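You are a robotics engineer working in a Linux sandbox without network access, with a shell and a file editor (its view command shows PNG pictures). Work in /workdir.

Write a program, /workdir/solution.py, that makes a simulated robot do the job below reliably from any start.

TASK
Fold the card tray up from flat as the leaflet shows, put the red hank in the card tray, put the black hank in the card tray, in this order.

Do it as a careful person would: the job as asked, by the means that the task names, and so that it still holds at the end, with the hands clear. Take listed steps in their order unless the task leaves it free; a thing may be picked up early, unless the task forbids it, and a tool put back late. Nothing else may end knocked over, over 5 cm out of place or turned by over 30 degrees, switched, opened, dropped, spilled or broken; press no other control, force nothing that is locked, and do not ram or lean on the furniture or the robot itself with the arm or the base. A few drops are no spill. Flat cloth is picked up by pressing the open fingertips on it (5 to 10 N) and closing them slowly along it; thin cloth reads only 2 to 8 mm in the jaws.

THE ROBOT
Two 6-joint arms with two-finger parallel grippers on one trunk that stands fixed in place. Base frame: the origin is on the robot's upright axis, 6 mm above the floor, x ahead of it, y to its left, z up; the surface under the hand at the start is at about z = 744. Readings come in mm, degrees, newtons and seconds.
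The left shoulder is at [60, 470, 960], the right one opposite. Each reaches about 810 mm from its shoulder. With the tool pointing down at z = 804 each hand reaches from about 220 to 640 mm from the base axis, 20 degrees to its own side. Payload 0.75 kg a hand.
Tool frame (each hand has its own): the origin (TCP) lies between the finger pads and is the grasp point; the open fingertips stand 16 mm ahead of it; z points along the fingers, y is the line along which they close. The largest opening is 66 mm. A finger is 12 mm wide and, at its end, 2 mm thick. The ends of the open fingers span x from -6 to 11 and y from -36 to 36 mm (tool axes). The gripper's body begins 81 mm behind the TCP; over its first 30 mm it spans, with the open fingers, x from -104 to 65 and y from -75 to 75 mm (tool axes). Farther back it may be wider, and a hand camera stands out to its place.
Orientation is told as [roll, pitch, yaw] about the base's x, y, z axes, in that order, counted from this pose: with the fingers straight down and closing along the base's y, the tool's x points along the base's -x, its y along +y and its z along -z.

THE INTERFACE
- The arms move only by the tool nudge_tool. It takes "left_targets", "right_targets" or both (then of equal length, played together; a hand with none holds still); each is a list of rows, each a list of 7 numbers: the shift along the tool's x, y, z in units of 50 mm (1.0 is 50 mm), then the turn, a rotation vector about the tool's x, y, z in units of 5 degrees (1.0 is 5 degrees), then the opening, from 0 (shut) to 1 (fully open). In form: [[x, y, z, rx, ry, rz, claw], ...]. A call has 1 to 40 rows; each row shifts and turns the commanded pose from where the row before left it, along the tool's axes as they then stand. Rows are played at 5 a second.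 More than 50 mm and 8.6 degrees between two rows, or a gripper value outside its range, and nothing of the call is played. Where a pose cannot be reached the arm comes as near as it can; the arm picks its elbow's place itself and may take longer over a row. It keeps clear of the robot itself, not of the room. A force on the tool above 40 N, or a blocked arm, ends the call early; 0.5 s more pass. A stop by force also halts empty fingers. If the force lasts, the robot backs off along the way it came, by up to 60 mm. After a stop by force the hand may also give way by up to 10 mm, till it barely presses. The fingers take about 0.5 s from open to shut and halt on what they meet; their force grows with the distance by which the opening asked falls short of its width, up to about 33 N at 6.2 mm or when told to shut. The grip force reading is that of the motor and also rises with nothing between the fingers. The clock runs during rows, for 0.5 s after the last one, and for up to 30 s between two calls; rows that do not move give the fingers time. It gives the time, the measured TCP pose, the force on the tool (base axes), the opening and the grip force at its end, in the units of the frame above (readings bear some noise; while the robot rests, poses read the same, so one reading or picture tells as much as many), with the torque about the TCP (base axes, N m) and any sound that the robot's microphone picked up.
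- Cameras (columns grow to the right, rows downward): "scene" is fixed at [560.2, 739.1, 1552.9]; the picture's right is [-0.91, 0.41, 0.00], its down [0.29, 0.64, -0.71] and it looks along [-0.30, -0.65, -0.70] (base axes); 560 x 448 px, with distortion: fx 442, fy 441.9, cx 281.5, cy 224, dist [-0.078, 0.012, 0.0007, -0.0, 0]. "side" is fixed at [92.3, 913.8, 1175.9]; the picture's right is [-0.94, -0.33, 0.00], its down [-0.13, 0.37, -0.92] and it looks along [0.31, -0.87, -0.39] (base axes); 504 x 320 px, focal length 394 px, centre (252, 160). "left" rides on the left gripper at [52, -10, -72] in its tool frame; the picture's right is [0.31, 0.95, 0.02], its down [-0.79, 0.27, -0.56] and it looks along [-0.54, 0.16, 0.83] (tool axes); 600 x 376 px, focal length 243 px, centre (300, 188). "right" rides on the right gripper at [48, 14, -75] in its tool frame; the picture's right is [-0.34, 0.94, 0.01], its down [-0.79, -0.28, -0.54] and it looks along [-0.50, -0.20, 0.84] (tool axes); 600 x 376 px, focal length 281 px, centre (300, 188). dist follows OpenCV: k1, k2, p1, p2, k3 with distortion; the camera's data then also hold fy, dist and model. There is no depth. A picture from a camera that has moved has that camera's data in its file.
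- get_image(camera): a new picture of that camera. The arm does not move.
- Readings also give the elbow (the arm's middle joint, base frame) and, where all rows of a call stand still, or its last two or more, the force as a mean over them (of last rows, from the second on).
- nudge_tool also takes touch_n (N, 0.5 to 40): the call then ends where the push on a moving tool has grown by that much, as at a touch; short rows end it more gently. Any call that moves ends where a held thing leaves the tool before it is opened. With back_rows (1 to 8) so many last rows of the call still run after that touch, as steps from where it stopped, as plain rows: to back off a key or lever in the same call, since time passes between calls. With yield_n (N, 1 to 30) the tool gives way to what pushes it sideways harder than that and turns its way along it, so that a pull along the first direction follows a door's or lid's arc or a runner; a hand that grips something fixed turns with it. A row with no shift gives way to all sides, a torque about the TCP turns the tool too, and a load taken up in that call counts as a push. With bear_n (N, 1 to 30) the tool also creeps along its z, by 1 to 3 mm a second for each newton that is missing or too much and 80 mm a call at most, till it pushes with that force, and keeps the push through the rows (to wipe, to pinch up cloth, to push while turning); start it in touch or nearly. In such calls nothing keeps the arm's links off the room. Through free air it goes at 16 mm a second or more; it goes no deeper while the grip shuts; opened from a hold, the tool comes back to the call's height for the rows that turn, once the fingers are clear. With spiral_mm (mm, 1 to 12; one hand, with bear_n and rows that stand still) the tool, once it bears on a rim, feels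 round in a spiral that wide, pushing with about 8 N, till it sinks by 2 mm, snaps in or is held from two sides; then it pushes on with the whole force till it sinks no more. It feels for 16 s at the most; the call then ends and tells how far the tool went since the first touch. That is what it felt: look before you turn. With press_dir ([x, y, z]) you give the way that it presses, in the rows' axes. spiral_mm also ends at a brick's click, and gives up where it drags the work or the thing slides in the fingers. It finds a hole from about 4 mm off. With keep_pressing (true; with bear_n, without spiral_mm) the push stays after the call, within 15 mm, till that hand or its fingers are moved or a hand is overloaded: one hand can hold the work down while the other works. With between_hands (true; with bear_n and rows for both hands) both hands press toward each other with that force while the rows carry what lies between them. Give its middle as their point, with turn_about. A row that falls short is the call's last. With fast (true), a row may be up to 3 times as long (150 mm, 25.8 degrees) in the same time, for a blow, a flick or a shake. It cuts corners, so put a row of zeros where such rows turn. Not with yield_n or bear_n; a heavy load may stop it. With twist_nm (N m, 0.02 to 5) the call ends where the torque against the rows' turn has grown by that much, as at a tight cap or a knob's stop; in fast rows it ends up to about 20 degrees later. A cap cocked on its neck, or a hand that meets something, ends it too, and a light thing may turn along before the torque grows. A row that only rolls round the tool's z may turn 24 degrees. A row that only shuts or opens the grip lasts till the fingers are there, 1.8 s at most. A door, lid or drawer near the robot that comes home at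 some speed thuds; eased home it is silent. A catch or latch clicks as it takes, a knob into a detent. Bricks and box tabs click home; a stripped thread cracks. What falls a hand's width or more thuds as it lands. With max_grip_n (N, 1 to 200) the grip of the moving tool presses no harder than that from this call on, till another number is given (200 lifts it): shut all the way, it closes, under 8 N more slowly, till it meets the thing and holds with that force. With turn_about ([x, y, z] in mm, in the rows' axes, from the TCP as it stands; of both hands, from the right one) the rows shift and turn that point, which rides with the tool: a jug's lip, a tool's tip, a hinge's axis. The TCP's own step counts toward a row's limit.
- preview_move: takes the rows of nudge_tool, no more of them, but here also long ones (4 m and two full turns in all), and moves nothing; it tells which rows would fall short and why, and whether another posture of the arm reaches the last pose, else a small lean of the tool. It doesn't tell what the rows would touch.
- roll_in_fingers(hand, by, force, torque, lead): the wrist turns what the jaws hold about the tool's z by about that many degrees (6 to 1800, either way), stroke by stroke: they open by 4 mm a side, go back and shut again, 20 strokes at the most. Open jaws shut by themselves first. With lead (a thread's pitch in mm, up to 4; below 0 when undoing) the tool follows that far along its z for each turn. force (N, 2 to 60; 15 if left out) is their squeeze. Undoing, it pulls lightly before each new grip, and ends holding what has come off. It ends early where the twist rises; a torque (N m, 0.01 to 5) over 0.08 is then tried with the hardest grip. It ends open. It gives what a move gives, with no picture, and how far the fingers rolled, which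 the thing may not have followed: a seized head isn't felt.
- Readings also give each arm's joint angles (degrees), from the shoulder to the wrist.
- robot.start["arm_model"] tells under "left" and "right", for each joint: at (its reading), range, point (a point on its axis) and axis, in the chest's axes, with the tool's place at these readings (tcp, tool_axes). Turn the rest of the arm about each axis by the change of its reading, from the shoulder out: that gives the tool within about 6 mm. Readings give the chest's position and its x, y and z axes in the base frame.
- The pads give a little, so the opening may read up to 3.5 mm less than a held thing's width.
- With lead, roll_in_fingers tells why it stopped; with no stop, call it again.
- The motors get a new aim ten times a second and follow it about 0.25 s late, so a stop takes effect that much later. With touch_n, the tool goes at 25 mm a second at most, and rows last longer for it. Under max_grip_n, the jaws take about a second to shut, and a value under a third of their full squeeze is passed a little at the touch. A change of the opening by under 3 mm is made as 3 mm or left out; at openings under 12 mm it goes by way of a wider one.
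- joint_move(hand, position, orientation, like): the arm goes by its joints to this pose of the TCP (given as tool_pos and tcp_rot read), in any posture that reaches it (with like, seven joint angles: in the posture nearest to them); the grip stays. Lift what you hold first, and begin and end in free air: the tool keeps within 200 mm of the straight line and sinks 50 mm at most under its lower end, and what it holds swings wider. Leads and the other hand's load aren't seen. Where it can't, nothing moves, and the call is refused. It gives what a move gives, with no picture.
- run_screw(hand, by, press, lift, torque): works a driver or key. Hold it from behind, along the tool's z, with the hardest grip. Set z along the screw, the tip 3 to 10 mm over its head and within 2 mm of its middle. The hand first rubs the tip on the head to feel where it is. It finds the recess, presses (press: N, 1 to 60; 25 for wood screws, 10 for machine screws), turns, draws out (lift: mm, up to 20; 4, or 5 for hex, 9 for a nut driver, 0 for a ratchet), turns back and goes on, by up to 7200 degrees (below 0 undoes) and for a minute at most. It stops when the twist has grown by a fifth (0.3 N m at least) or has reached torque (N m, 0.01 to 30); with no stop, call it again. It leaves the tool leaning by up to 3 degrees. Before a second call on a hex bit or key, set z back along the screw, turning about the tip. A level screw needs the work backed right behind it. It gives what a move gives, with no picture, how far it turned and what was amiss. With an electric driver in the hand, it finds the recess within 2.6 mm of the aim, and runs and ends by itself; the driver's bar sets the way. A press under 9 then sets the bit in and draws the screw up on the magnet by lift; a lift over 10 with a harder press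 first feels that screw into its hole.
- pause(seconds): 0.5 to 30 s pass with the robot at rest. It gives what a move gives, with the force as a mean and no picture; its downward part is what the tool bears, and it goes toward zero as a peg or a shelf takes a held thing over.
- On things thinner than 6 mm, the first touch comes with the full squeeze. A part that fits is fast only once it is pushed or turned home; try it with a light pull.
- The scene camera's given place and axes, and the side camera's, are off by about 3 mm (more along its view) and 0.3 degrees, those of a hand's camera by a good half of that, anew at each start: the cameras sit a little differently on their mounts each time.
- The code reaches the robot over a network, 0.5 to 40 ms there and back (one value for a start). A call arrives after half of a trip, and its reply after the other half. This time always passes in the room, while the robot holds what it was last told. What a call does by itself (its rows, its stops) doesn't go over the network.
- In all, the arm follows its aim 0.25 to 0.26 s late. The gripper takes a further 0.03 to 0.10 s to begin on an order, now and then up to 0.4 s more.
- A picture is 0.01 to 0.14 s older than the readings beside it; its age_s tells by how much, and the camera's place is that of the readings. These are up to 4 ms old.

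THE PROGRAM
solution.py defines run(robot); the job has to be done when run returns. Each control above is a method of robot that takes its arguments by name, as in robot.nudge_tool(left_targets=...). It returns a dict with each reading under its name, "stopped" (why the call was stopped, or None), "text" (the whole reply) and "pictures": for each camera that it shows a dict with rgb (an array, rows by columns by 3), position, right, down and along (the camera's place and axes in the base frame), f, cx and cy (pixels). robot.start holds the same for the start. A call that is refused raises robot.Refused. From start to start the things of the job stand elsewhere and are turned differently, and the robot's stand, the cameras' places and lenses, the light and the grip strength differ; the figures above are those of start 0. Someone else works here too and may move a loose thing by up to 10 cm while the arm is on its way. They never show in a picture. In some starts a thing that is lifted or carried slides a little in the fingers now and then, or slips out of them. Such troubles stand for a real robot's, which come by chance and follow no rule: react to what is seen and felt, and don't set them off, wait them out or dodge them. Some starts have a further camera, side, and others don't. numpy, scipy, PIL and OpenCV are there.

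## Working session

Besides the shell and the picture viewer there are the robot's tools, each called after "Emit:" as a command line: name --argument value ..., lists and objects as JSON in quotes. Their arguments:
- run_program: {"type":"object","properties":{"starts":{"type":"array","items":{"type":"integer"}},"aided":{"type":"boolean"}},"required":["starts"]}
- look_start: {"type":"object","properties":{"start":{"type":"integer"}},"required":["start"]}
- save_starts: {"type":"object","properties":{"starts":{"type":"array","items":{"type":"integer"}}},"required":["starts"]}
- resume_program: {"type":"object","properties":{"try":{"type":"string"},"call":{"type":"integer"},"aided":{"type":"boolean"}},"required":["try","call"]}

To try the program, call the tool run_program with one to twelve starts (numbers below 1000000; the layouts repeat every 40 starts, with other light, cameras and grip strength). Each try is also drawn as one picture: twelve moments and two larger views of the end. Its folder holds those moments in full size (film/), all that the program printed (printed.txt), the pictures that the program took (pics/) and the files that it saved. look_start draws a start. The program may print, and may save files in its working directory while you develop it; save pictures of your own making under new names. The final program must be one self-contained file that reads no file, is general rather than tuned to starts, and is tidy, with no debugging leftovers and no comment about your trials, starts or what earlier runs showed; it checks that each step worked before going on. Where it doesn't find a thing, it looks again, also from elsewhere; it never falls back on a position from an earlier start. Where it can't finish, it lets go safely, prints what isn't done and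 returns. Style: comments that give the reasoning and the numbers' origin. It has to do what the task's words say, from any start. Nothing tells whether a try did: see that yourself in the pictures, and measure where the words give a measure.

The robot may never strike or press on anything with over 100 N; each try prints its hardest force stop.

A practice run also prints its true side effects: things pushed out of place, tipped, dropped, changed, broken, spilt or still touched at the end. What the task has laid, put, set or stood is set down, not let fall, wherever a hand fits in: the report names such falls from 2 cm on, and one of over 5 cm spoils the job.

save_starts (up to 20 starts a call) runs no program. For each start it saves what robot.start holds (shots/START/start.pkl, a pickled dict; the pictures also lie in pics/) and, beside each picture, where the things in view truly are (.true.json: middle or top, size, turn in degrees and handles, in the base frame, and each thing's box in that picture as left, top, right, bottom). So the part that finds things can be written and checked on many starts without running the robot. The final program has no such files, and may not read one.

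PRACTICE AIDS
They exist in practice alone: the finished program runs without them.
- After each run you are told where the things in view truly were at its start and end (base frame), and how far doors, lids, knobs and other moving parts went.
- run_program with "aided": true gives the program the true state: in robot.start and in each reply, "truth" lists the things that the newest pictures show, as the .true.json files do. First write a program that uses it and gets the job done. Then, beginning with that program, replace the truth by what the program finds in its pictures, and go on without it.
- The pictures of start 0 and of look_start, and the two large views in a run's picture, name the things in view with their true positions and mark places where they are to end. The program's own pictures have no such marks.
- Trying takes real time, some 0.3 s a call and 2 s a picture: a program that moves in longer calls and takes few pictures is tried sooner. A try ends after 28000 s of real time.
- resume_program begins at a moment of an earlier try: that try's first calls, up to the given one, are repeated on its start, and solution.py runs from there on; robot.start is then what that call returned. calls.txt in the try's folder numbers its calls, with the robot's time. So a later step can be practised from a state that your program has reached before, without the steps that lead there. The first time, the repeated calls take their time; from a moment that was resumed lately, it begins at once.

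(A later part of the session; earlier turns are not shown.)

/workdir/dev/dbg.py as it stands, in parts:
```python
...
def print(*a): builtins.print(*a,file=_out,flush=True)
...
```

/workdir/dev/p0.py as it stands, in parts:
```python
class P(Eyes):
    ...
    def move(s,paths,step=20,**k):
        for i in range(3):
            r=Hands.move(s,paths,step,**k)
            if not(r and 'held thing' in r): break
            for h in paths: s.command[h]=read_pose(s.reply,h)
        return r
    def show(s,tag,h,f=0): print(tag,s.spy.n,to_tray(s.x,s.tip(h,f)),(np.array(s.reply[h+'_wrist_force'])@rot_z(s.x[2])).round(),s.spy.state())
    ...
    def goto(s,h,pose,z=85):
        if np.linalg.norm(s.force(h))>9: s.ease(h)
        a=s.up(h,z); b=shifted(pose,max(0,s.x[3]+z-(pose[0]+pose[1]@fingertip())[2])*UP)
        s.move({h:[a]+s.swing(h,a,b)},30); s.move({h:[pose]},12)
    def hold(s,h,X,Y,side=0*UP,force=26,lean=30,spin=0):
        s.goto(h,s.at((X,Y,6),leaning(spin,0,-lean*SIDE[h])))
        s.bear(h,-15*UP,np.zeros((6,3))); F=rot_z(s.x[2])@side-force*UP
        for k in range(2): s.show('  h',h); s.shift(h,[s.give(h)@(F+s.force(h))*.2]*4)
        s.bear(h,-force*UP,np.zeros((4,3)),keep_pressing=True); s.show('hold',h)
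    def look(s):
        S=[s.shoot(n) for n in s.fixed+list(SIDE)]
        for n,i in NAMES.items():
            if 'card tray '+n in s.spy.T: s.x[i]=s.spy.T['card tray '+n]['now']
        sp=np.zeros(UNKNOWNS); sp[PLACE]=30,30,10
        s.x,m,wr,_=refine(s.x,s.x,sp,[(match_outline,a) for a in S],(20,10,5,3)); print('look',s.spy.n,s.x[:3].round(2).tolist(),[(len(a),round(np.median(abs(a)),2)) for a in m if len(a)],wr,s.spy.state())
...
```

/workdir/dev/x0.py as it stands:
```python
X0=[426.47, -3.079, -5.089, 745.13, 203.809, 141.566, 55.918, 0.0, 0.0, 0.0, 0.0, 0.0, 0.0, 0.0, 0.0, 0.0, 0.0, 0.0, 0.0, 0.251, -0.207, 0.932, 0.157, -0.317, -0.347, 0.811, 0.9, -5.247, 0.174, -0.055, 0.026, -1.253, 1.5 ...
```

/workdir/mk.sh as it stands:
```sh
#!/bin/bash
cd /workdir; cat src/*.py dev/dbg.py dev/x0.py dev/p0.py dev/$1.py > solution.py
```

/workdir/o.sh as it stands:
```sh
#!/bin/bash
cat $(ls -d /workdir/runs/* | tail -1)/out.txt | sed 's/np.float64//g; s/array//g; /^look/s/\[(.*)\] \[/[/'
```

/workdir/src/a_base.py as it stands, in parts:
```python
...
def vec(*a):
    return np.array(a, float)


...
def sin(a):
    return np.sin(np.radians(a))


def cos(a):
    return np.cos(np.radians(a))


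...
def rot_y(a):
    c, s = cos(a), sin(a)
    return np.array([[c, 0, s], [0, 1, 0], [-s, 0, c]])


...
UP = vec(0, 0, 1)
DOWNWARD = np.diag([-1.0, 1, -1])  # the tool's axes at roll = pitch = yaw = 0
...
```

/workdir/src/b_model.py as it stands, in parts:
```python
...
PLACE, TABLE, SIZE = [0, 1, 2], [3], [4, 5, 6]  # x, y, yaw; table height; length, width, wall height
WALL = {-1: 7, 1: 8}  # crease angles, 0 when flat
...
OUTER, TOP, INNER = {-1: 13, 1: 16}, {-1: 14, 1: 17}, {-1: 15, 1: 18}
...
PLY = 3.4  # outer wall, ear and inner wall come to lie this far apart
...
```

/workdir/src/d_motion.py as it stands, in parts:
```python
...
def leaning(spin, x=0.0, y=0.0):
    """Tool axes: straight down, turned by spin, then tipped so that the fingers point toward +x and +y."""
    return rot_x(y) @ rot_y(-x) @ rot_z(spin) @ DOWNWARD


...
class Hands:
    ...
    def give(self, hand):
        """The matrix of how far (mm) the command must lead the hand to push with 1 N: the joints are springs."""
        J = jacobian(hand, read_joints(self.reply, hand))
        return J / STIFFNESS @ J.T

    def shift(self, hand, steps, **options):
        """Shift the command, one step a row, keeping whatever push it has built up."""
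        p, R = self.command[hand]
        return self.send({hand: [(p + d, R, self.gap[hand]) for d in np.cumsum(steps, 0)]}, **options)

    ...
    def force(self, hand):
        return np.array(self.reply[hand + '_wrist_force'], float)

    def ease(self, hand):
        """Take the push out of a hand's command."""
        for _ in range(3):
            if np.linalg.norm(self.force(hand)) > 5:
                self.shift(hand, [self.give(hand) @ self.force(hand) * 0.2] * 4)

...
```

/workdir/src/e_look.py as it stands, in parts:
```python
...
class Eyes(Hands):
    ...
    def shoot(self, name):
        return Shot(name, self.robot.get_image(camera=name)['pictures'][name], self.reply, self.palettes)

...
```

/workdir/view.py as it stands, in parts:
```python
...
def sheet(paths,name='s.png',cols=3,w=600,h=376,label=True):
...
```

```bash
cd /workdir && cat dev/dbg.py dev/off.py dev/x0.py dev/p0.py dev/x8.py view.py
```

```text
import builtins,pickle,time
np.set_printoptions(precision=1,suppress=True,linewidth=200)
_out=open('out.txt','w')
def print(*a): builtins.print(*a,file=_out,flush=True)
SH={'front wall':'F','back wall':'B','left front ear':'lf','left back ear':'lb','right front ear':'rf','right back ear':'rb','left outer wall':'Lo','left wall top':'Lt','left inner wall':'Li','right outer wall':'Ro','right wall top':'Rt','right inner wall':'Ri'}
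class Spy:
    """wraps the robot: logs pictures, readings and truth"""
    def __init__(s,robot):
        s.robot=robot; s.start=robot.start; s.T={}; s.log=[]; s.n=0; s.take(s.start)
        for c,p in s.start.get('pictures',{}).items(): s.log.append(dict(cam=c,pic=p,r=s.r,T=dict(s.T),n=0))
    def take(s,r):
        for t in r.get('truth',[]): s.T[t['name']]=t
        if 'left_tool_pos' in r: s.r={k:v for k,v in r.items() if k not in('pictures','truth','text','arm_model')}
    def __getattr__(s,name):
        def f(**kw):
            r=getattr(s.robot,name)(**kw); s.n+=1; s.take(r)
            if name=='get_image': s.log.append(dict(cam=kw['camera'],pic=r['pictures'][kw['camera']],r=s.r,T=dict(s.T),n=s.n))
            else:
                ex=[l for l in r['text'].split('\n') if not l.startswith(('time','left_','right_','chest','left joints','right joints','truth','stops so far')) and 'as much as was asked' not in l]
                if ex: print('   >>',s.n,[e[:170] for e in ex])
            return r
        return f
    def state(s):
        if 'card tray' not in s.T: return ''
        c=s.T['card tray']
        return ' '.join(f"{v}{s.T['card tray '+k]['now']:.0f}" for k,v in SH.items() if 'card tray '+k in s.T and abs(s.T['card tray '+k]['now'])>1.5)+f" | {c['centre'][0]:.0f},{c['centre'][1]:.0f},{c['centre'][2]:.0f} y{(c['yaw']+180)%180-90:.0f} t{c['tilt']}"
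    def dump(s,**kw):
        for d in s.log:
            if 'rgb' in d['pic']: d['pic']=dict(d['pic']); d['pic']['png']=cv2.imencode('.png',d['pic'].pop('rgb'))[1]
        pickle.dump(dict(log=s.log,**kw),open('log.pkl','wb'))
def run(robot):
    spy=Spy(robot)
    try: go(spy)
    except Exception:
        import traceback; print(traceback.format_exc())
    finally: spy.dump()
import sys,glob,pickle,time
sys.path.insert(0,'/workdir')
from view import load,truth,save,sheet
for _f in sorted(glob.glob('/workdir/src/*.py')): exec(compile(open(_f).read(),_f,'exec'))
np.set_printoptions(precision=1,suppress=True,linewidth=200)
NAMES={'front wall':7,'back wall':8,'right front ear':9,'left front ear':10,'right back ear':11,'left back ear':12,'right outer wall':13,'right wall top':14,'right inner wall':15,'left outer wall':16,'left wall top':17,'left inner wall':18}
def x_true(T):
    x=np.zeros(UNKNOWNS); c=T['card tray']; x[:4]=*c['centre'][:2],(c['yaw']+180)%180-90,c['foot_top_z'][0]; x[4:6]=c['size'][:2]
    P=lambda n:np.array(T['card tray '+n]['pivot'])
    hs=[np.linalg.norm(P(e+' wall top')-P(e+' outer wall')) for e in SIDE if f'card tray {e} wall top' in T and f'card tray {e} outer wall' in T]
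    x[6]=np.mean(hs) if hs else .27*x[4]
    for n,i in NAMES.items():
        if 'card tray '+n in T: x[i]=T['card tray '+n]['now']
    return x
def overlay(shot,rgb,x,k=1,col=(0,0,255)):
    im=cv2.resize(rgb,None,fx=k,fy=k,interpolation=cv2.INTER_CUBIC); cam=shot.camera(x)
    for c,n in folded(x).values():
        if ((c-cam[0])@cam[1][:,2]).min()>10: cv2.polylines(im,[np.round(((shot.project(cam,c+n*1.5)+.5)*k-.5)*8).astype(np.int32)],True,col,1,cv2.LINE_AA,3)
    return im
def runlog(run):
    D=pickle.load(open(glob.glob(f'/workdir/runs/{run}*/log.pkl')[0] if '_' not in str(run) else f'/workdir/runs/{run}/log.pkl','rb'))['log']
    for d in D:
        if 'png' in d['pic']: d['pic']['rgb']=cv2.imdecode(d['pic'].pop('png'),1)
    return D
X0=[426.47, -3.079, -5.089, 745.13, 203.809, 141.566, 55.918, 0.0, 0.0, 0.0, 0.0, 0.0, 0.0, 0.0, 0.0, 0.0, 0.0, 0.0, 0.0, 0.251, -0.207, 0.932, 0.157, -0.317, -0.347, 0.811, 0.9, -5.247, 0.174, -0.055, 0.026, -1.253, 1.53, 1.765, -0.138, -0.073, -0.045, 0.23, -1.216, 0.151, -0.119, -0.024, 0.056, -1.262, -0.283, 0.214, 2.428, 1.065, -0.07, 1.479, 0.103, 0.023, -2.452, -1.681, 1.992]
class P(Eyes):
    def __init__(s,spy,x):
        Hands.__init__(s,spy); s.x=np.array(x); s.spy=spy; s.palettes={}; s.fixed=['scene','side']
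        for h in SIDE:
            if s.gap[h]<2: s.gap[h]=0.
    def send(s,c,**k):
        r=Hands.send(s,c,**k)
        if r and 'force on the tool passed' in r: raise Failed(r)
        return r
    def move(s,paths,step=20,**k):
        for i in range(3):
            r=Hands.move(s,paths,step,**k)
            if not(r and 'held thing' in r): break
            for h in paths: s.command[h]=read_pose(s.reply,h)
        return r
    def show(s,tag,h,f=0): print(tag,s.spy.n,to_tray(s.x,s.tip(h,f)),(np.array(s.reply[h+'_wrist_force'])@rot_z(s.x[2])).round(),s.spy.state())
    def at(s,tip,R,gap=0,f=0): return placed(to_base(s.x,tip),rot_z(s.x[2])@R,gap,f)
    def up(s,h,z=85):
        d=z-to_tray(s.x,s.tip(h))[2]
        return shifted(s.pose(h),max(d,0)*UP)
    def goto(s,h,pose,z=85):
        if np.linalg.norm(s.force(h))>9: s.ease(h)
        a=s.up(h,z); b=shifted(pose,max(0,s.x[3]+z-(pose[0]+pose[1]@fingertip())[2])*UP)
        s.move({h:[a]+s.swing(h,a,b)},30); s.move({h:[pose]},12)
    def hold(s,h,X,Y,side=0*UP,force=26,lean=30,spin=0):
        s.goto(h,s.at((X,Y,6),leaning(spin,0,-lean*SIDE[h])))
        s.bear(h,-15*UP,np.zeros((6,3))); F=rot_z(s.x[2])@side-force*UP
        for k in range(2): s.show('  h',h); s.shift(h,[s.give(h)@(F+s.force(h))*.2]*4)
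        s.bear(h,-force*UP,np.zeros((4,3)),keep_pressing=True); s.show('hold',h)
    def look(s):
        S=[s.shoot(n) for n in s.fixed+list(SIDE)]
        for n,i in NAMES.items():
            if 'card tray '+n in s.spy.T: s.x[i]=s.spy.T['card tray '+n]['now']
        sp=np.zeros(UNKNOWNS); sp[PLACE]=30,30,10
        s.x,m,wr,_=refine(s.x,s.x,sp,[(match_outline,a) for a in S],(20,10,5,3)); print('look',s.spy.n,s.x[:3].round(2).tolist(),[(len(a),round(np.median(abs(a)),2)) for a in m if len(a)],wr,s.spy.state())
    def press(s,h,force,steps):
        side=unit(np.cross(UP,s.tip(h)-shoulder(h))); force=force-side*(force@side)
        return s.shift(h,steps,bear_n=float(np.clip(np.linalg.norm(force),1,30)),press_dir=[float(v) for v in unit(force)@s.command[h][1]])
    def prise(s,h,edge,n,r,R,upto=45,F=7,z=85,lift=3):
        f=int(np.sign(R[:,1]@n)); T=rot_z(s.x[2]); edge=edge+UP*4.8*abs(R[2,0])
        s.goto(h,s.at(edge+16*n+8*UP,R,66,f),z); s.move({h:[s.at(edge+6*n,R,66,f),s.at(edge-UP,R,66,f)]},4); s.show('down',h,f)
        side=unit(np.cross(UP,s.tip(h)-shoulder(h))); C=s.give(h)
        hinge=edge-r*n; u=lambda a:T@(n*cos(a)+UP*sin(a))
        s.shift(h,[C@(-2*UP-2*u(0))/4]*4); s.show('touch',h,f)
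        s.shift(h,[C@(-(F-4)*u(0))/4]*4); s.show('load',h,f)
        s.press(h,-F*u(0),np.zeros((4,3))); s.show('press',h,f)
        lead=lambda a:u(a)*r+C@(lift*u(a+90)-(F-2)*u(a))
        last=u(0)*r+C@(-2*UP-(F-2)*u(0)); da=np.degrees(8/r); a=-da
        for k in range(20):
            if s.press(h,-F*u(max(0,a+da/2)),[(lead(a+da)-last)/5]*5): break
            d=to_tray(s.x,s.tip(h,f))-hinge; a=np.degrees(np.arctan2(d[2],d@n)); last=lead(a)
            s.show(('up',round(a),round(np.hypot(d[2],d@n),1)),h,f)
            if np.hypot(d[2],d@n)<r*.87: break
            if a>upto:
                s.spy.pause(seconds=3)
                s.shift(h,[(u(a*.6)*r-C@u(a*.6)*(F-2)-last)/10]*10); s.show('back',h,f); a*=.6
                s.shift(h,[s.give(h)@u(a)*(F-2)/8]*8); s.show('eased',h,f); break
        s.move({h:[shifted(s.pose(h),12*u(a)+5*UP)]},5); s.show('free',h,f)
    def sweep(s,h,side,Y,R):
        L,W,H=s.x[SIZE]; n=vec(side,0,0); f=int(np.sign(R[:,1]@n)); hinge=vec(side*W/2,Y,1.5); u=lambda a:n*cos(a)+UP*sin(a)
        at=lambda a,o=0:s.at(hinge+H*u(a)-14*u(max(a,78))+u(a-90)*1.5+o*n,R,66,f)
        a=s.x[WALL[side]]; s.goto(h,at(a,10),70)
        s.move({h:[at(b) for b in np.linspace(a,120,7)]},8); s.show('120',h,f)
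        for b in (128,136): s.move({h:[at(b)]},8); s.show(b,h,f)
        s.spy.pause(seconds=8); s.move({h:[at(110),at(80,8)]},10)
NAMES={'front wall':7,'back wall':8,'right front ear':9,'left front ear':10,'right back ear':11,'left back ear':12,'right outer wall':13,'right wall top':14,'right inner wall':15,'left outer wall':16,'left wall top':17,'left inner wall':18}
def ear(s,side,end):
    h='left' if end>0 else 'right'; L,W,H=s.x[SIZE]
    def at(a,gap,z=14):
        tilt=rot_y(side*np.interp(a,(0,45,120),(8,6,0)))
        R=tilt@rot_z(side*end*(a-90))@DOWNWARD
        return s.at(vec(side*W/2,end*(L/2-PLY),0)+tilt@vec(-side*sin(a)*42,end*cos(a)*42,z),R,gap)
    s.goto(h,at(0,44,H+15),H+20); s.move({h:[at(0,44,H-10),at(0,20),at(0,6)]+[at(a,6) for a in range(15,46,15)]},10); s.show('45',h)
    s.move({h:[at(a,6) for a in range(60,121,15)]},10); s.show('120',h)
    for a in (135,145): s.move({h:[at(a,6)]},8); s.show(a,h)
    s.spy.pause(seconds=5); s.move({h:[at(135,14),at(120,18),at(100,24),at(85,30),at(85,30,H+25)]},12); s.show('off',h)
def fold_end(s,end,lean=40):
    h='left' if end>0 else 'right'; L,W,H=s.x[SIZE]
    def at(d,z,lean,gap,lead=1):
        R=leaning(0,0,-end*lean); return s.at((-15,end*(L/2-d),z),R,gap,-end*lead)
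    s.goto(h,at(-2*H-25,14,lean,6),25)
    for p in ((-H-45,14,lean,6),(-H-10,28,lean,12),(-45,48,lean,36),(-20,H+4,lean,40),(0,H+12,lean,40),(28,H+10,lean,40),(-1.5,H-17,25,38,-1),(-1.5,H-19,10,34,-1),(-1.5,H-22,0,27,-1),(-1.5,H-27,0,18,-1),(-1.5,H-30,0,10,-1),(3.4,H-30,0,0,0)):
        s.move({h:[at(*p)]},8); s.show(p,h,-end*(p[4] if len(p)>4 else 1))
        if p[0]==28: s.shoot('side');s.shoot('scene')
    s.spy.pause(seconds=1); s.show(s.reply[h+'_finger_gap'],h)
    for p in ((3.4,H-30,0,16,0),(3.4,12,0,16,0),(3.4,12,0,0,0),(3.4,12,0,0,0),(3.4,12,0,24,0),(3.4,H+20,0,24,0)):
        s.move({h:[at(*p)]},8); s.show((p,s.reply[h+'_finger_gap']),h)
def ear_push(s,side,end):
    h='left' if end>0 else 'right'; L,W,H=s.x[SIZE]; R=leaning(0,0,-end*12)
    hinge=vec(side*(W/2+(H-4)*cos(s.x[WALL[side]])),end*(L/2-PLY),H-4)
    at=lambda a,r=45:s.at(hinge+r*vec(-side*sin(a),end*cos(a),0)+R[:,2]*24,R)
    s.goto(h,at(-35),H+20)
    for a in range(-15,106,30): s.move({h:[at(a-15),at(a)]},10); s.show(a,h)
    for a in (115,125): s.move({h:[at(a)]},8); s.show(a,h)
    s.spy.pause(seconds=5); s.move({h:[at(100),at(75),at(50),shifted(at(50),45*UP)]},12); s.show('off',h)
def wedge(s,end):
    h,o=('left','right')[::end]; L,W,H=s.x[SIZE]; a0=s.x[WALL[-1]]
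    def grip(a,gap,u=H-25,roll=0):
        tilt=rot_y(a-90); Q=rot_y(roll); c=vec(W/2,0,0)
        return s.at(c+Q@(vec(-W/2,-end*35,1.5)+tilt@UP*u-c),Q@tilt@leaning(end*90,0,end*20),gap)
    def at(d,z): return s.at((-45,end*(L/2+2*H+PLY-d),z),leaning(0,0,-end*45),66,end)
    s.goto(h,at(-15,9),70)
    s.goto(o,grip(a0,44,H+15),H+20); s.move({o:[grip(a0,44,H-10),grip(a0,20),grip(a0,0),grip(a0,0),grip(88,0)]},10); s.show(('pinch',s.reply[o+'_finger_gap']),o)
    s.move({o:[grip(88,0,roll=r) for r in(8,16)]},8); s.show('rolled',o); s.shoot(h); s.shoot('side')
    s.move({h:[at(14,9)]},8); s.show('under',h,end)
    s.move({o:[grip(88,0,roll=r) for r in(8,0)]},8); s.shift(o,[s.give(o)@UP*-12/5]*5); s.show('down',o)
    s.move({h:[at(35,22),at(55,45)]},8); s.show('wedged',h,end); s.spy.pause(seconds=2)
    s.move({h:[at(10,30),at(-20,35)]},10); s.show('out',h,end)
def go(spy):
    e=P(spy,X0); L,W,H=e.x[SIZE]; h='left'; e.x[:19]=[383.93, 6.39, 0.63, 745.13, 203.809, 141.566, 55.918, 77,78, -1.4, 76, -1.4, 80, 0.0, 37.2, 5.3, 0.0, 0.1, -0.0]
    wedge(e,1); e.look()
    if e.x[16]+e.x[17]/2>9: fold_end(e,1); e.look()
    print(np.round(e.x,3).tolist()[:19])
import sys,pickle,cv2,numpy as np
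def load(s): return pickle.load(open(f'/workdir/shots/{s}/start.pkl','rb'))
def save(name,rgb,scale=1):
    if scale!=1: rgb=cv2.resize(rgb,None,fx=scale,fy=scale,interpolation=cv2.INTER_CUBIC)
    cv2.imwrite('/workdir/tmp/'+name,rgb[...,::-1])
import json,glob
def truth(s):
    T={}
    for f in glob.glob(f'/workdir/shots/{s}/pics/*.true.json'):
        for t in json.load(open(f))['things']: T[t['name']]=t
    return T
def pic(path):
    d=json.load(open(path.replace('.png','.json')))
    d={k:(np.array(v) if isinstance(v,list) else v) for k,v in d.items()}
    d['rgb']=cv2.imread(path)[...,::-1].copy(); return d
def sheet(paths,name='s.png',cols=3,w=600,h=376,label=True):
    ims=[]
    for p in paths:
        im=cv2.imread(p)[...,::-1].copy() if isinstance(p,str) else p
        k=min(w/im.shape[1],h/im.shape[0]); im=cv2.resize(im,None,fx=k,fy=k,interpolation=cv2.INTER_CUBIC if k>1 else cv2.INTER_AREA)
        c=np.zeros((h,w,3),np.uint8); c[:im.shape[0],:im.shape[1]]=im[:h,:w]
        if isinstance(p,str) and label: cv2.putText(c,p.split('/')[-1][:-4],(4,16),0,0.55,(255,255,0),1,cv2.LINE_AA)
        ims.append(c)
    while len(ims)%cols: ims.append(np.zeros((h,w,3),np.uint8))
    save(name,np.vstack([np.hstack(ims[i:i+cols]) for i in range(0,len(ims),cols)]))
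if __name__=='__main__':
    a=sys.argv[1:]
    sheet(a[3:],cols=int(a[0]),w=int(a[1]),h=int(a[2]))
def proj(c,P):
    d=np.asarray(P,float)-c['position']; z=d@c['along']; x=d@c['right']/z; y=d@c['down']/z
    if 'dist' in c:
        k1,k2,p1,p2,k3=c['dist']; r=x*x+y*y; k=1+r*(k1+r*(k2+r*k3)); x,y=x*k+2*p1*x*y+p2*(r+2*x*x),y*k+p1*(r+2*y*y)+2*p2*x*y
    return np.stack([c['cx']+c['f']*x,c['cy']+c.get('fy',c['f'])*y],-1)
```

```bash
cd /workdir && ls runs | tail -5 && bash o.sh | cut -c1-220 && ls runs/038_start0 runs/038_start0/film runs/038_start0/pics | head -60
```

```text
034_start0
035_start0
036_start0
037_start0
038_start0
('pinch', 1.9) 7 [-72.  -34.4  33.2] [-2. -3.  1.] F87 B78 lf76 lb80 Rt37 Ri5 | 385,6,746 y1 t0
rolled 8 [-58.  -34.6  69.9] [-4. -4.  1.] F88 B78 lf76 lb80 Rt37 Ri5 | 388,6,765 y1 t15
under 11 [-41.6 202.6  11.8] [-1.  2.  1.] F88 B78 lf76 lb80 Rt37 Ri5 | 388,6,765 y1 t15
down 13 [-71.5 -35.8  33.4] [3. 6. 9.] F86 B78 lf76 lb80 Lo7 Lt4 Li3 Rt37 Ri5 | 386,4,746 y1 t0
wedged 14 [-42.4 166.9  43.6] [-1.  3. -3.] F85 B78 lf77 lb80 Lo29 Lt9 Li7 Rt37 Ri5 | 386,4,746 y1 t0
out 16 [-47.8 230.1  35.3] [ 1. -1. -3.] F86 B78 lf76 lb80 Lo12 Rt37 Ri5 | 386,4,746 y1 t0
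look 20 [384.81, 6.06, 1.26] [15, 34, 5, 4] F86 B78 lf76 lb80 Lo12 Rt37 Ri5 | 386,4,746 y1 t0
((-100.918), 14, 40, 6) 23 [-11.1 211.3  13.8] [-4.  6.  2.] F86 B78 lf76 lb80 Lo11 Rt37 Ri5 | 386,3,746 y0 t0
((-65.918), 28, 40, 12) 24 [-12.7 161.1  36.6] [-1.  2. -2.] F87 B78 lf76 lb80 Lo21 Lt18 Li29 Rt37 Ri5 | 388,-5,746 y-2 t0
(-45, 48, 40, 36) 25 [-13.1 152.4  44.4] [ 1.  3. -2.] F86 B78 lf77 lb80 Lo27 Lt21 Li31 Rt37 Ri5 | 388,-5,746 y-2 t0
(-20, (59.918), 40, 40) 26 [-14.2 122.1  61.6] [ 2.  2. -2.] F86 B77 lf86 lb81 Lo62 Lt14 Li20 Rt37 Ri5 | 388,-5,746 y-2 t0
(0, (67.918), 40, 40) 27 [-18.9  99.   67. ] [-2.  4.  2.] F86 B76 lf89 lb88 Lo83 Lt13 Li19 Rt37 Ri5 | 388,-5,746 y-2 t0
(28, (65.918), 40, 40) 28 [-11.8  78.9  66.3] [-5. 11.  6.] F86 B76 lf114 lb95 Lo92 Lt32 Li28 Rt37 Ri5 | 391,-8,746 y-4 t0
(-1.5, (38.918), 25, 38, -1) 31 [ -9.8 101.3  46.1] [-3.  9. 10.] F86 B76 lf133 lb98 Lo92 Lt43 Li41 Rt37 Ri5 | 391,-8,746 y-4 t0
(-1.5, (36.918), 10, 34, -1) 32 [-9.7 95.3 46.7] [ 0.  3. 17.] F86 B77 lf115 lb94 Lo91 Lt30 Li80 Rt37 Ri5 | 391,-8,746 y-4 t0
(-1.5, (33.918), 0, 27, -1) 33 [-9.6 89.2 52.3] [ 3. -1. 27.] F87 B78 lf115 lb94 Lo91 Lt32 Li79 Rt37 Ri5 | 391,-8,746 y-4 t0
   >> 34 ['stopped in row 4 (left hand): the force on the tool passed its limit at 47 N (the readings are from after the stop); the commanded pose is now the measured one']
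Traceback (most recent call last):
  File "solution.py", line 618, in run
    try: go(spy)
         ~~^^^^^
  File "solution.py", line 734, in go
    if e.x[16]+e.x[17]/2>9: fold_end(e,1); e.look()
                            ~~~~~~~~^^^^^
  File "solution.py", line 705, in fold_end
    s.move({h:[at(*p)]},8); s.show(p,h,-end*(p[4] if len(p)>4 else 1))
    ~~~~~~^^^^^^^^^^^^^^^^
  File "solution.py", line 634, in move
    r=Hands.move(s,paths,step,**k)
  File "solution.py", line 494, in move
    stopped = self.send(commands, **options)
  File "solution.py", line 630, in send
    if r and 'force on the tool passed' in r: raise Failed(r)
                                              ^^^^^^^^^^^^^^^
<run_path>.Failed: stopped in row 4 (left hand): the force on the tool passed its limit at 47 N (the readings are from after the stop); the commanded pose is now the measured one

runs/038_start0:
calls.txt
film
film.png
log.pkl
out.txt
pics
printed.txt
solution.py

runs/038_start0/film:
00_400s.png
01_400s.png
02_422s.png
03_422s.png
04_422s.png
05_431s.png
06_431s.png
07_443s.png
08_443s.png
09_443s.png
10_448s.png
11_448s.png

runs/038_start0/pics:
282_right.json
282_right.png
291_left.json
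291_left.png
292_side.json
292_side.png
300_scene.json
300_scene.png
301_side.json
301_side.png
302_left.json
302_left.png
303_right.json
303_right.png
312_side.json
312_side.png
313_scene.json
313_scene.png
```

View /workdir/start0/pics/000_scene.png

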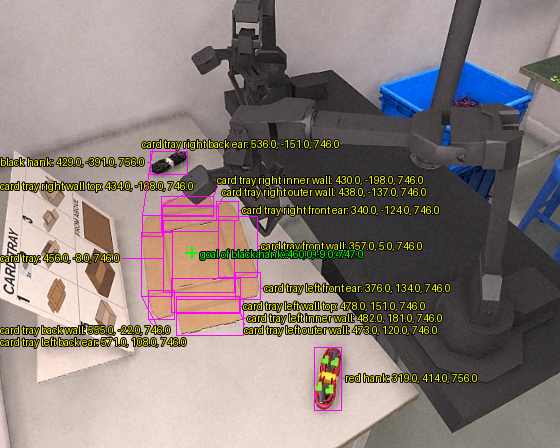

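```bash
cd /workdir && python3 -c "
from view import *
import cv2
r='runs/038_start0/pics/'
def crop(p,b): 
    im=cv2.imread(r+p)[...,::-1]; return np.ascontiguousarray(im[b[1]:b[3],b[0]:b[2]])
sheet([r+'291_left.png',r+'292_side.png',r+'302_left.png',r+'303_right.png',r+'312_side.png',r+'313_scene.png'],cols=2,w=750,h=470)
"
```

```text
(no output)
```

View /workdir/tmp/s.png

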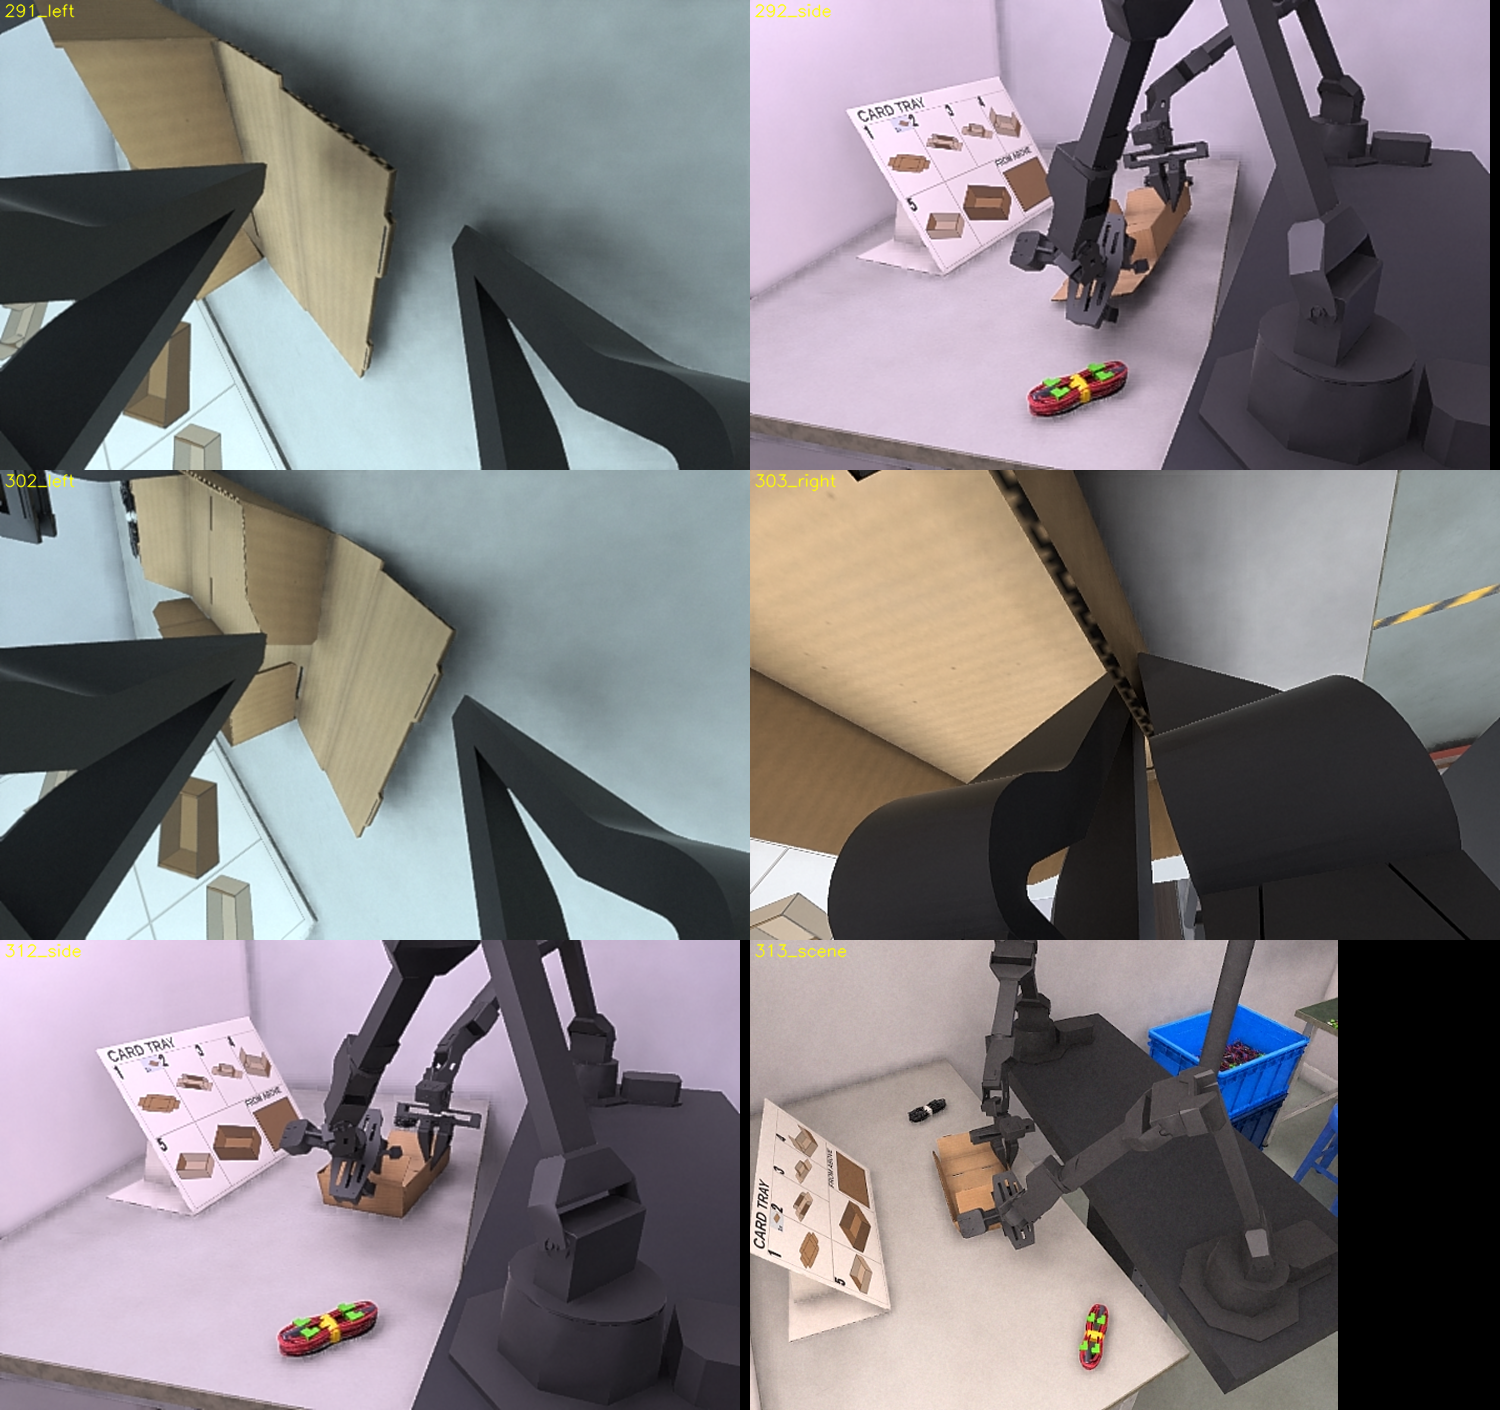

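```bash
cd /workdir
cat > dev/x10.py <<'E'
def wedge(s,end):
    h,o=('left','right')[::end]; L,W,H=s.x[SIZE]; a0=s.x[WALL[-1]]; R0=2*H+PLY
    def grip(a,gap,u=H-25,roll=0):
        tilt=rot_y(a-90); Q=rot_y(roll); c=vec(W/2,0,0)
        return s.at(c+Q@(vec(-W/2,-end*35,1.5)+tilt@UP*u-c),Q@tilt@leaning(end*90,0,end*20),gap)
    def at(r,a,X=-45): return s.at((X,end*(L/2+r*cos(a)),r*sin(a)),leaning(0,0,-end*45),66,end)
    s.goto(h,at(R0+15,4),70)
    s.goto(o,grip(a0,44,H+15),H+20); s.move({o:[grip(a0,44,H-10),grip(a0,20),grip(a0,0),grip(a0,0),grip(86,0)]},10); s.show(('pinch',s.reply[o+'_finger_gap']),o)
    s.move({o:[grip(86,0,roll=r) for r in(8,16)]},8); s.show('rolled',o)
    s.move({h:[at(R0-16,5)]},8); s.show('under',h,end)
    s.move({o:[grip(86,0,roll=8),grip(82,0)]},8); s.shift(o,[s.give(o)@UP*-16/5]*5); s.show('down',o)
    for a in (20,40,60,75,86):
        s.move({h:[at(R0-22,a-8,np.interp(a-8,(10,50),(-45,-30))),at(R0-22,a,np.interp(a,(10,50),(-45,-30)))]},8); s.show(a,h,end)
    s.spy.pause(seconds=4)
    s.move({h:[at(R0-22,a,-30) for a in(70,55,40)]+[at(R0+25,40,-30)]},10); s.show('out',h,end)
    s.ease(o); s.move({o:[grip(80,30),grip(80,40,H+20)]},10); s.show('off',o)
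def fold_end(s,end,lean=32):
    h,o=('left','right')[::end]; L,W,H=s.x[SIZE]
    def at(d,z,lean=lean,gap=48,lead=1):
        R=leaning(0,0,-end*lean); return s.at((0,end*(L/2-d),z),R,gap,-end*lead)
    s.goto(h,at(-2*H,H+5),2*H+10)
    path=[(-(H+33)*cos(a),(H+33)*sin(a)) for a in (45,60,75,88)]+[(34*sin(a),H+34*cos(a)) for a in (20,40,60,76)]
    path+=[(-8,H-19,22,43,-1),(-8,H-20,12,37,-1),(-7,H-22,0,27,-1),(-4,H-30,0,17,-1),(3.4,H-30,0,10,0),(3.4,H-30,0,0,0)]
    for i,p in enumerate(path):
        s.move({h:[at(*p)]},8); s.show(np.array(p),h,-end*(p[4] if len(p)>4 else 1))
        if i in(7,10): s.shoot('side');s.shoot(h)
    s.spy.pause(seconds=1); s.show(s.reply[h+'_finger_gap'],h)
    for p in ((3.4,H-30,0,16,0),(3.4,12,0,16,0),(3.4,12,0,0,0),(3.4,12,0,0,0),(3.4,12,0,24,0),(3.4,H+20,0,24,0)):
        s.move({h:[at(*p)]},8); s.show((np.array(p),s.reply[h+'_finger_gap']),h)
def go(spy):
    e=P(spy,X0); L,W,H=e.x[SIZE]; h='left'; e.x[:19]=[383.93, 6.39, 0.63, 745.13, 203.809, 141.566, 55.918, 77,78, -1.4, 76, -1.4, 80, 0.0, 37.2, 5.3, 0.0, 0.1, -0.0]
    wedge(e,1); e.hold('right',0,-30,force=22,lean=25); e.look()
    print(np.round(e.x,3).tolist()[:19])
    fold_end(e,1); e.look()
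    print(np.round(e.x,3).tolist()[:19])
E
bash mk.sh x10
```

```text
(no output)
```

Emit:
resume_program --try "034_start0" --call 236 --aided true

```text
start 0: the program ran to its end; ended at 470 s after 44 calls; force stops 1, the hardest at 42 N; side effects: lead tray is still touched; lead tray left inner is still touched; picture: runs/039_start0/film.png
truly, at the start (base frame, mm): card tray middle [456.0, -8.0, 746.0], turned -98.0 degrees; red hank middle [319.0, 414.0, 756.0], turned -129.0 degrees; card tray inside top [460.0, -9.0, 747.0], turned -98.0 degrees; black hank middle [429.0, -391.0, 756.0], turned -161.0 degrees; card tray left front ear middle [376.0, 134.0, 746.0], turned to 0.0 degrees (shut 90.0, open 0.0); card tray left inner wall middle [482.0, 181.0, 746.0], turned to 0.0 degrees (shut 90.0, open 0.0); card tray left wall top middle [478.0, 151.0, 746.0], turned to 0.0 degrees (shut 90.0, open 0.0); card tray left outer wall middle [473.0, 120.0, 746.0], turned to 0.0 degrees (shut 90.0, open 0.0); card tray front wall middle [357.0, 5.0, 746.0], turned to 0.0 degrees (shut 90.0, open 0.0); card tray right front ear middle [340.0, -124.0, 746.0], turned to 0.0 degrees (shut 90.0, open 0.0); card tray left back ear middle [571.0, 108.0, 746.0], turned to 0.0 degrees (shut 90.0, open 0.0); card tray right outer wall middle [438.0, -137.0, 746.0], turned to 0.0 degrees (shut 90.0, open 0.0); card tray right wall top middle [434.0, -168.0, 746.0], turned to 0.0 degrees (shut 90.0, open 0.0); card tray right inner wall middle [430.0, -198.0, 746.0], turned to 0.0 degrees (shut 90.0, open 0.0); card tray back wall middle [555.0, -22.0, 746.0], turned to 0.0 degrees (shut 90.0, open 0.0); card tray right back ear middle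 [536.0, -151.0, 746.0], turned to 0.0 degrees (shut 90.0, open 0.0)
truly, at the end (base frame, mm): card tray middle [386.0, 2.0, 746.0], turned -91.0 degrees; red hank middle [319.0, 414.0, 756.0], turned -129.0 degrees; card tray inside top [390.0, 2.0, 747.0], turned -91.0 degrees; black hank middle [429.0, -391.0, 756.0], turned -161.0 degrees; card tray left wall top middle [387.0, 95.0, 803.0], turned to 42.5 degrees (shut 90.0, open 0.0); card tray left inner wall middle [387.0, 65.0, 808.0], turned to 36.2 degrees (shut 90.0, open 0.0); card tray left outer wall middle [387.0, 101.0, 774.0], turned to 96.5 degrees (shut 90.0, open 0.0); card tray left back ear middle [438.0, 85.0, 779.0], turned to 117.0 degrees (shut 90.0, open 0.0); card tray left front ear middle [336.0, 87.0, 779.0], turned to 115.6 degrees (shut 90.0, open 0.0); card tray back wall middle [465.0, 2.0, 773.0], turned to 74.5 degrees (shut 90.0, open 0.0); card tray front wall middle [307.0, 3.0, 773.0], turned to 74.9 degrees (shut 90.0, open 0.0); card tray right outer wall middle [385.0, -127.0, 746.0], turned to 0.0 degrees (shut 90.0, open 0.0); card tray right back ear middle [464.0, -129.0, 771.0], turned to -1.3 degrees (shut 90.0, open 0.0); card tray right front ear middle [305.0, -127.0, 771.0], turned to -1.3 degrees (shut 90.0, open 0.0); card tray right wall top middle [384.0, -158.0, 748.0], turned to 37.1 degrees (shut 90.0, open 0.0); card tray right inner wall middle [384.0, -181.0, 768.0], turned to 5.3 degrees (shut 90.0, open 0.0)
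truly, parts that move: card tray left front ear turns from 90 (shut) to 0 (open) degrees: 0 at the start, 0 to 115.6 on the way, 115.6 at the end; card tray left inner wall turns from 90 (shut) to 0 (open) degrees: 0 at the start, 0 to 38.6 on the way, 36.2 at the end; card tray left wall top turns from 90 (shut) to 0 (open) degrees: 0 at the start, 0 to 51 on the way, 42.5 at the end; card tray left outer wall turns from 90 (shut) to 0 (open) degrees: 0 at the start, 0 to 97.1 on the way, 96.5 at the end; card tray front wall turns from 90 (shut) to 0 (open) degrees: 0 at the start, 0 to 86.8 on the way, 74.9 at the end; card tray right front ear turns from 90 (shut) to 0 (open) degrees: 0 at the start, -1.3 to 0 on the way, -1.3 at the end; card tray left back ear turns from 90 (shut) to 0 (open) degrees: 0 at the start, 0 to 117 on the way, 117 at the end; card tray right outer wall turns from 90 (shut) to 0 (open) degrees: 0 at the start, 0 to 0.3 on the way, 0 at the end
```

```bash
cd /workdir && bash o.sh | cut -c1-200
```

```text
('pinch', 1.9) 6 [-73.1 -34.4  33.8] [-1. -2.  2.] F85 B78 lf76 lb80 Rt37 Ri5 | 386,5,746 y1 t0
rolled 7 [-60.  -35.4  70.1] [-3. -4.  1.] F87 B78 lf76 lb80 Rt37 Ri5 | 387,4,764 y1 t15
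under 8 [-43.7 200.8  10.5] [-1.  1.  1.] F87 B78 lf76 lb80 Rt37 Ri5 | 387,4,764 y1 t15
down 10 [-75.5 -34.7  33.4] [ 2.  5. 13.] F79 B78 lf76 lb80 Lo8 Lt4 Li3 Rt37 Ri5 | 387,4,746 y0 t0
20 11 [-41.9 190.   33.6] [-1.  1. -3.] F79 B78 lf76 lb80 Lo16 Lt9 Li8 Rt37 Ri5 | 387,4,746 y0 t0
40 12 [-34.4 173.   59. ] [-1.  1. -4.] F79 B78 lf76 lb80 Lo33 Lt8 Li7 Rt37 Ri5 | 387,3,746 y-1 t0
60 13 [-28.7 148.9  81.2] [-2.  2. -4.] F79 B78 lf80 lb80 Lo54 Lt8 Li6 Rt37 Ri5 | 387,3,746 y-1 t0
75 14 [-27.6 125.5  90.9] [-3.  4.  2.] F79 B76 lf84 lb83 Lo69 Lt8 Li6 Rt37 Ri5 | 387,3,746 y-1 t0
86 15 [-29.3 108.5  92.8] [-1.  3.  1.] F79 B76 lf87 lb87 Lo80 Lt7 Li6 Rt37 Ri5 | 387,3,746 y-1 t0
out 17 [-32.3 204.8  89.9] [ 3. -1. -2.] F79 B76 lf76 lb80 Lo43 Rt37 Ri5 | 387,3,746 y-1 t0
off 19 [-81.8 -36.   68.8] [ 1.  1. -2.] F79 B76 lf76 lb80 Lo40 Rt37 Ri5 | 386,2,746 y-1 t0
  h 22 [ -1.5 -30.7   2.1] [-1. -2. 15.] F79 B76 lf76 lb80 Lo40 Rt37 Ri5 | 386,2,746 y-1 t0
  h 23 [ -1.4 -30.7   2.1] [-1. -1. 22.] F79 B76 lf76 lb80 Lo40 Rt37 Ri5 | 386,2,746 y-1 t0
hold 25 [ -1.4 -30.7   2.1] [ 0. -1. 23.] F79 B76 lf76 lb80 Lo40 Rt37 Ri5 | 386,2,746 y-1 t0
look 29 [385.17, 3.37, -0.34] [22, 13, 3, 5] F79 B76 lf76 lb80 Lo40 Rt37 Ri5 | 386,2,746 y-1 t0
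[385.174, 3.371, -0.336, 745.13, 203.809, 141.566, 55.918, 79.4, 76.1, -1.3, 76.1, -1.4, 80.2, 0.0, 37.1, 5.3, 40.3, 1.3, 1.3]
[-62.9  62.9] 32 [  3.5 165.4  67.2] [-4.  1.  2.] F76 B76 lf78 lb80 Lo53 Lt2 Li2 Rt37 Ri5 | 386,2,746 y-1 t0
[-44.5  77. ] 33 [ -0.1 147.   79.8] [ 0.  1. -2.] F75 B76 lf81 lb81 Lo63 Lt3 Li2 Rt37 Ri5 | 386,2,746 y-1 t0
[-23.   85.9] 34 [  0.8 125.6  85.3] [-3.  2.  1.] F75 B76 lf84 lb85 Lo74 Lt4 Li3 Rt37 Ri5 | 386,2,746 y-1 t0
[-3.1 88.9] 35 [ -0.4 107.1  90.6] [-3.  2.  0.] F75 B76 lf88 lb88 Lo86 Lt4 Li3 Rt37 Ri5 | 386,2,746 y-1 t0
[11.6 87.9] 36 [ 1.5 90.2 89.2] [-2.  4.  1.] F75 B75 lf101 lb102 Lo93 Lt9 Li7 Rt37 Ri5 | 386,2,746 y-1 t0
[21.9 82. ] 37 [ 2.4 81.2 83.5] [-2.  4.  2.] F75 B75 lf110 lb112 Lo95 Lt17 Li12 Rt37 Ri5 | 386,2,746 y-1 t0
[29.4 72.9] 38 [ 2.1 72.2 76.6] [-1.  3.  5.] F74 B74 lf112 lb114 Lo96 Lt36 Li12 Rt37 Ri5 | 386,2,746 y-1 t0
[33.  64.1] 39 [ 2.4 66.1 68.3] [-3.  6.  8.] F74 B73 lf114 lb116 Lo97 Lt51 Li14 Rt37 Ri5 | 386,2,746 y-1 t0
[-8.  36.9 22.  43.  -1. ] 42 [  2.5 104.2  46.9] [-6. 10. 20.] F74 B74 lf115 lb117 Lo97 Lt46 Li27 Rt37 Ri5 | 386,2,746 y-1 t0
[-8.  35.9 12.  37.  -1. ] 43 [  2.8 101.   54.4] [-9. 12. 33.] F75 B74 lf116 lb117 Lo97 Lt40 Li39 Rt37 Ri5 | 386,2,746 y-1 t0
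   >> 44 ['stopped in row 3 (left hand): the force on the tool passed its limit at 42 N (the readings are from after the stop); the commanded pose is now the measured one']
Traceback (most recent call last):
  File "solution.py", line 618, in run
    try: go(spy)
         ~~^^^^^
  File "solution.py", line 764, in go
    fold_end(e,1); e.look()
    ~~~~~~~~^^^^^
  File "solution.py", line 755, in fold_end
    s.move({h:[at(*p)]},8); s.show(np.(p),h,-end*(p[4] if len(p)>4 else 1))
    ~~~~~~^^^^^^^^^^^^^^^^
  File "solution.py", line 634, in move
    r=Hands.move(s,paths,step,**k)
  File "solution.py", line 494, in move
    stopped = self.send(commands, **options)
  File "solution.py", line 630, in send
    if r and 'force on the tool passed' in r: raise Failed(r)
                                              ^^^^^^^^^^^^^^^
<run_path>.Failed: stopped in row 3 (left hand): the force on the tool passed its limit at 42 N (the readings are from after the stop); the commanded pose is now the measured one
```

```bash
cd /workdir
cat > dev/x11.py <<'E'
def fold_end(s,end,lean=32,r=32):
    h,o=('left','right')[::end]; L,W,H=s.x[SIZE]
    def at(p,lean=lean,gap=50):
        return s.at((0,end*(L/2-p[0]),p[1]),leaning(0,0,-end*lean),gap,-end)
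    d=lambda a:vec(-cos(a),sin(a))
    def lead(Lo,th): return vec(0,1.5)+H*d(Lo)+2*PLY*d((Lo+90+th)/2)+r*d(90+th)+2*d(th)
    def both(Lo,th,m):
        a=lead(Lo,th); b=min(H-20,a[1])*d(Lo)+(1.5+m)*d(Lo-90); v=a-b
        return at(a,np.degrees(np.arctan2(v[1],v[0])),np.linalg.norm(v))
    s.goto(h,at((-2*H,H+5)),2*H+10)
    s.move({h:[at(lead(a,a-85)) for a in (45,60,75,88)]+[at(lead(96,t)) for t in(20,45)]},10); s.show('45',h,-end)
    for p in ((96,68),(88,76),(80,84),(74,89),(68,93)):
        s.move({h:[at(lead(*p))]},6); s.show((p,lead(*p)),h,-end)
    s.shoot('side');s.shoot(h);s.shoot(o)
    for p in ((76,104,4),(84,118,4),(88,135,3),(90,150,3),(90,165,2)):
        s.move({h:[both(*p)]},6); s.show((p,lead(*p[:2])),h,-end)
        if np.linalg.norm(s.force(h))>28: return
    mid=lambda z,gap:s.at((0,end*(L/2-PLY),z),DOWNWARD,gap)
    for p in ((H-30,10),(H-30,0),(H-30,0),(H-30,16),(12,16),(12,0),(12,0),(12,24),(H+20,24)):
        s.move({h:[mid(*p)]},8); s.show((np.array(p),s.reply[h+'_finger_gap']),h)
def go(spy):
    e=P(spy,X0); L,W,H=e.x[SIZE]; h='left'; e.x[:19]=[385.174, 3.371, -0.336, 745.13, 203.809, 141.566, 55.918, 79.4, 76.1, -1.3, 76.1, -1.4, 80.2, 0.0, 37.1, 5.3, 40.3, 1.3, 1.3]
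    fold_end(e,1); e.look()
    print(np.round(e.x,3).tolist()[:19])
E
bash mk.sh x11
```

```text
(no output)
```

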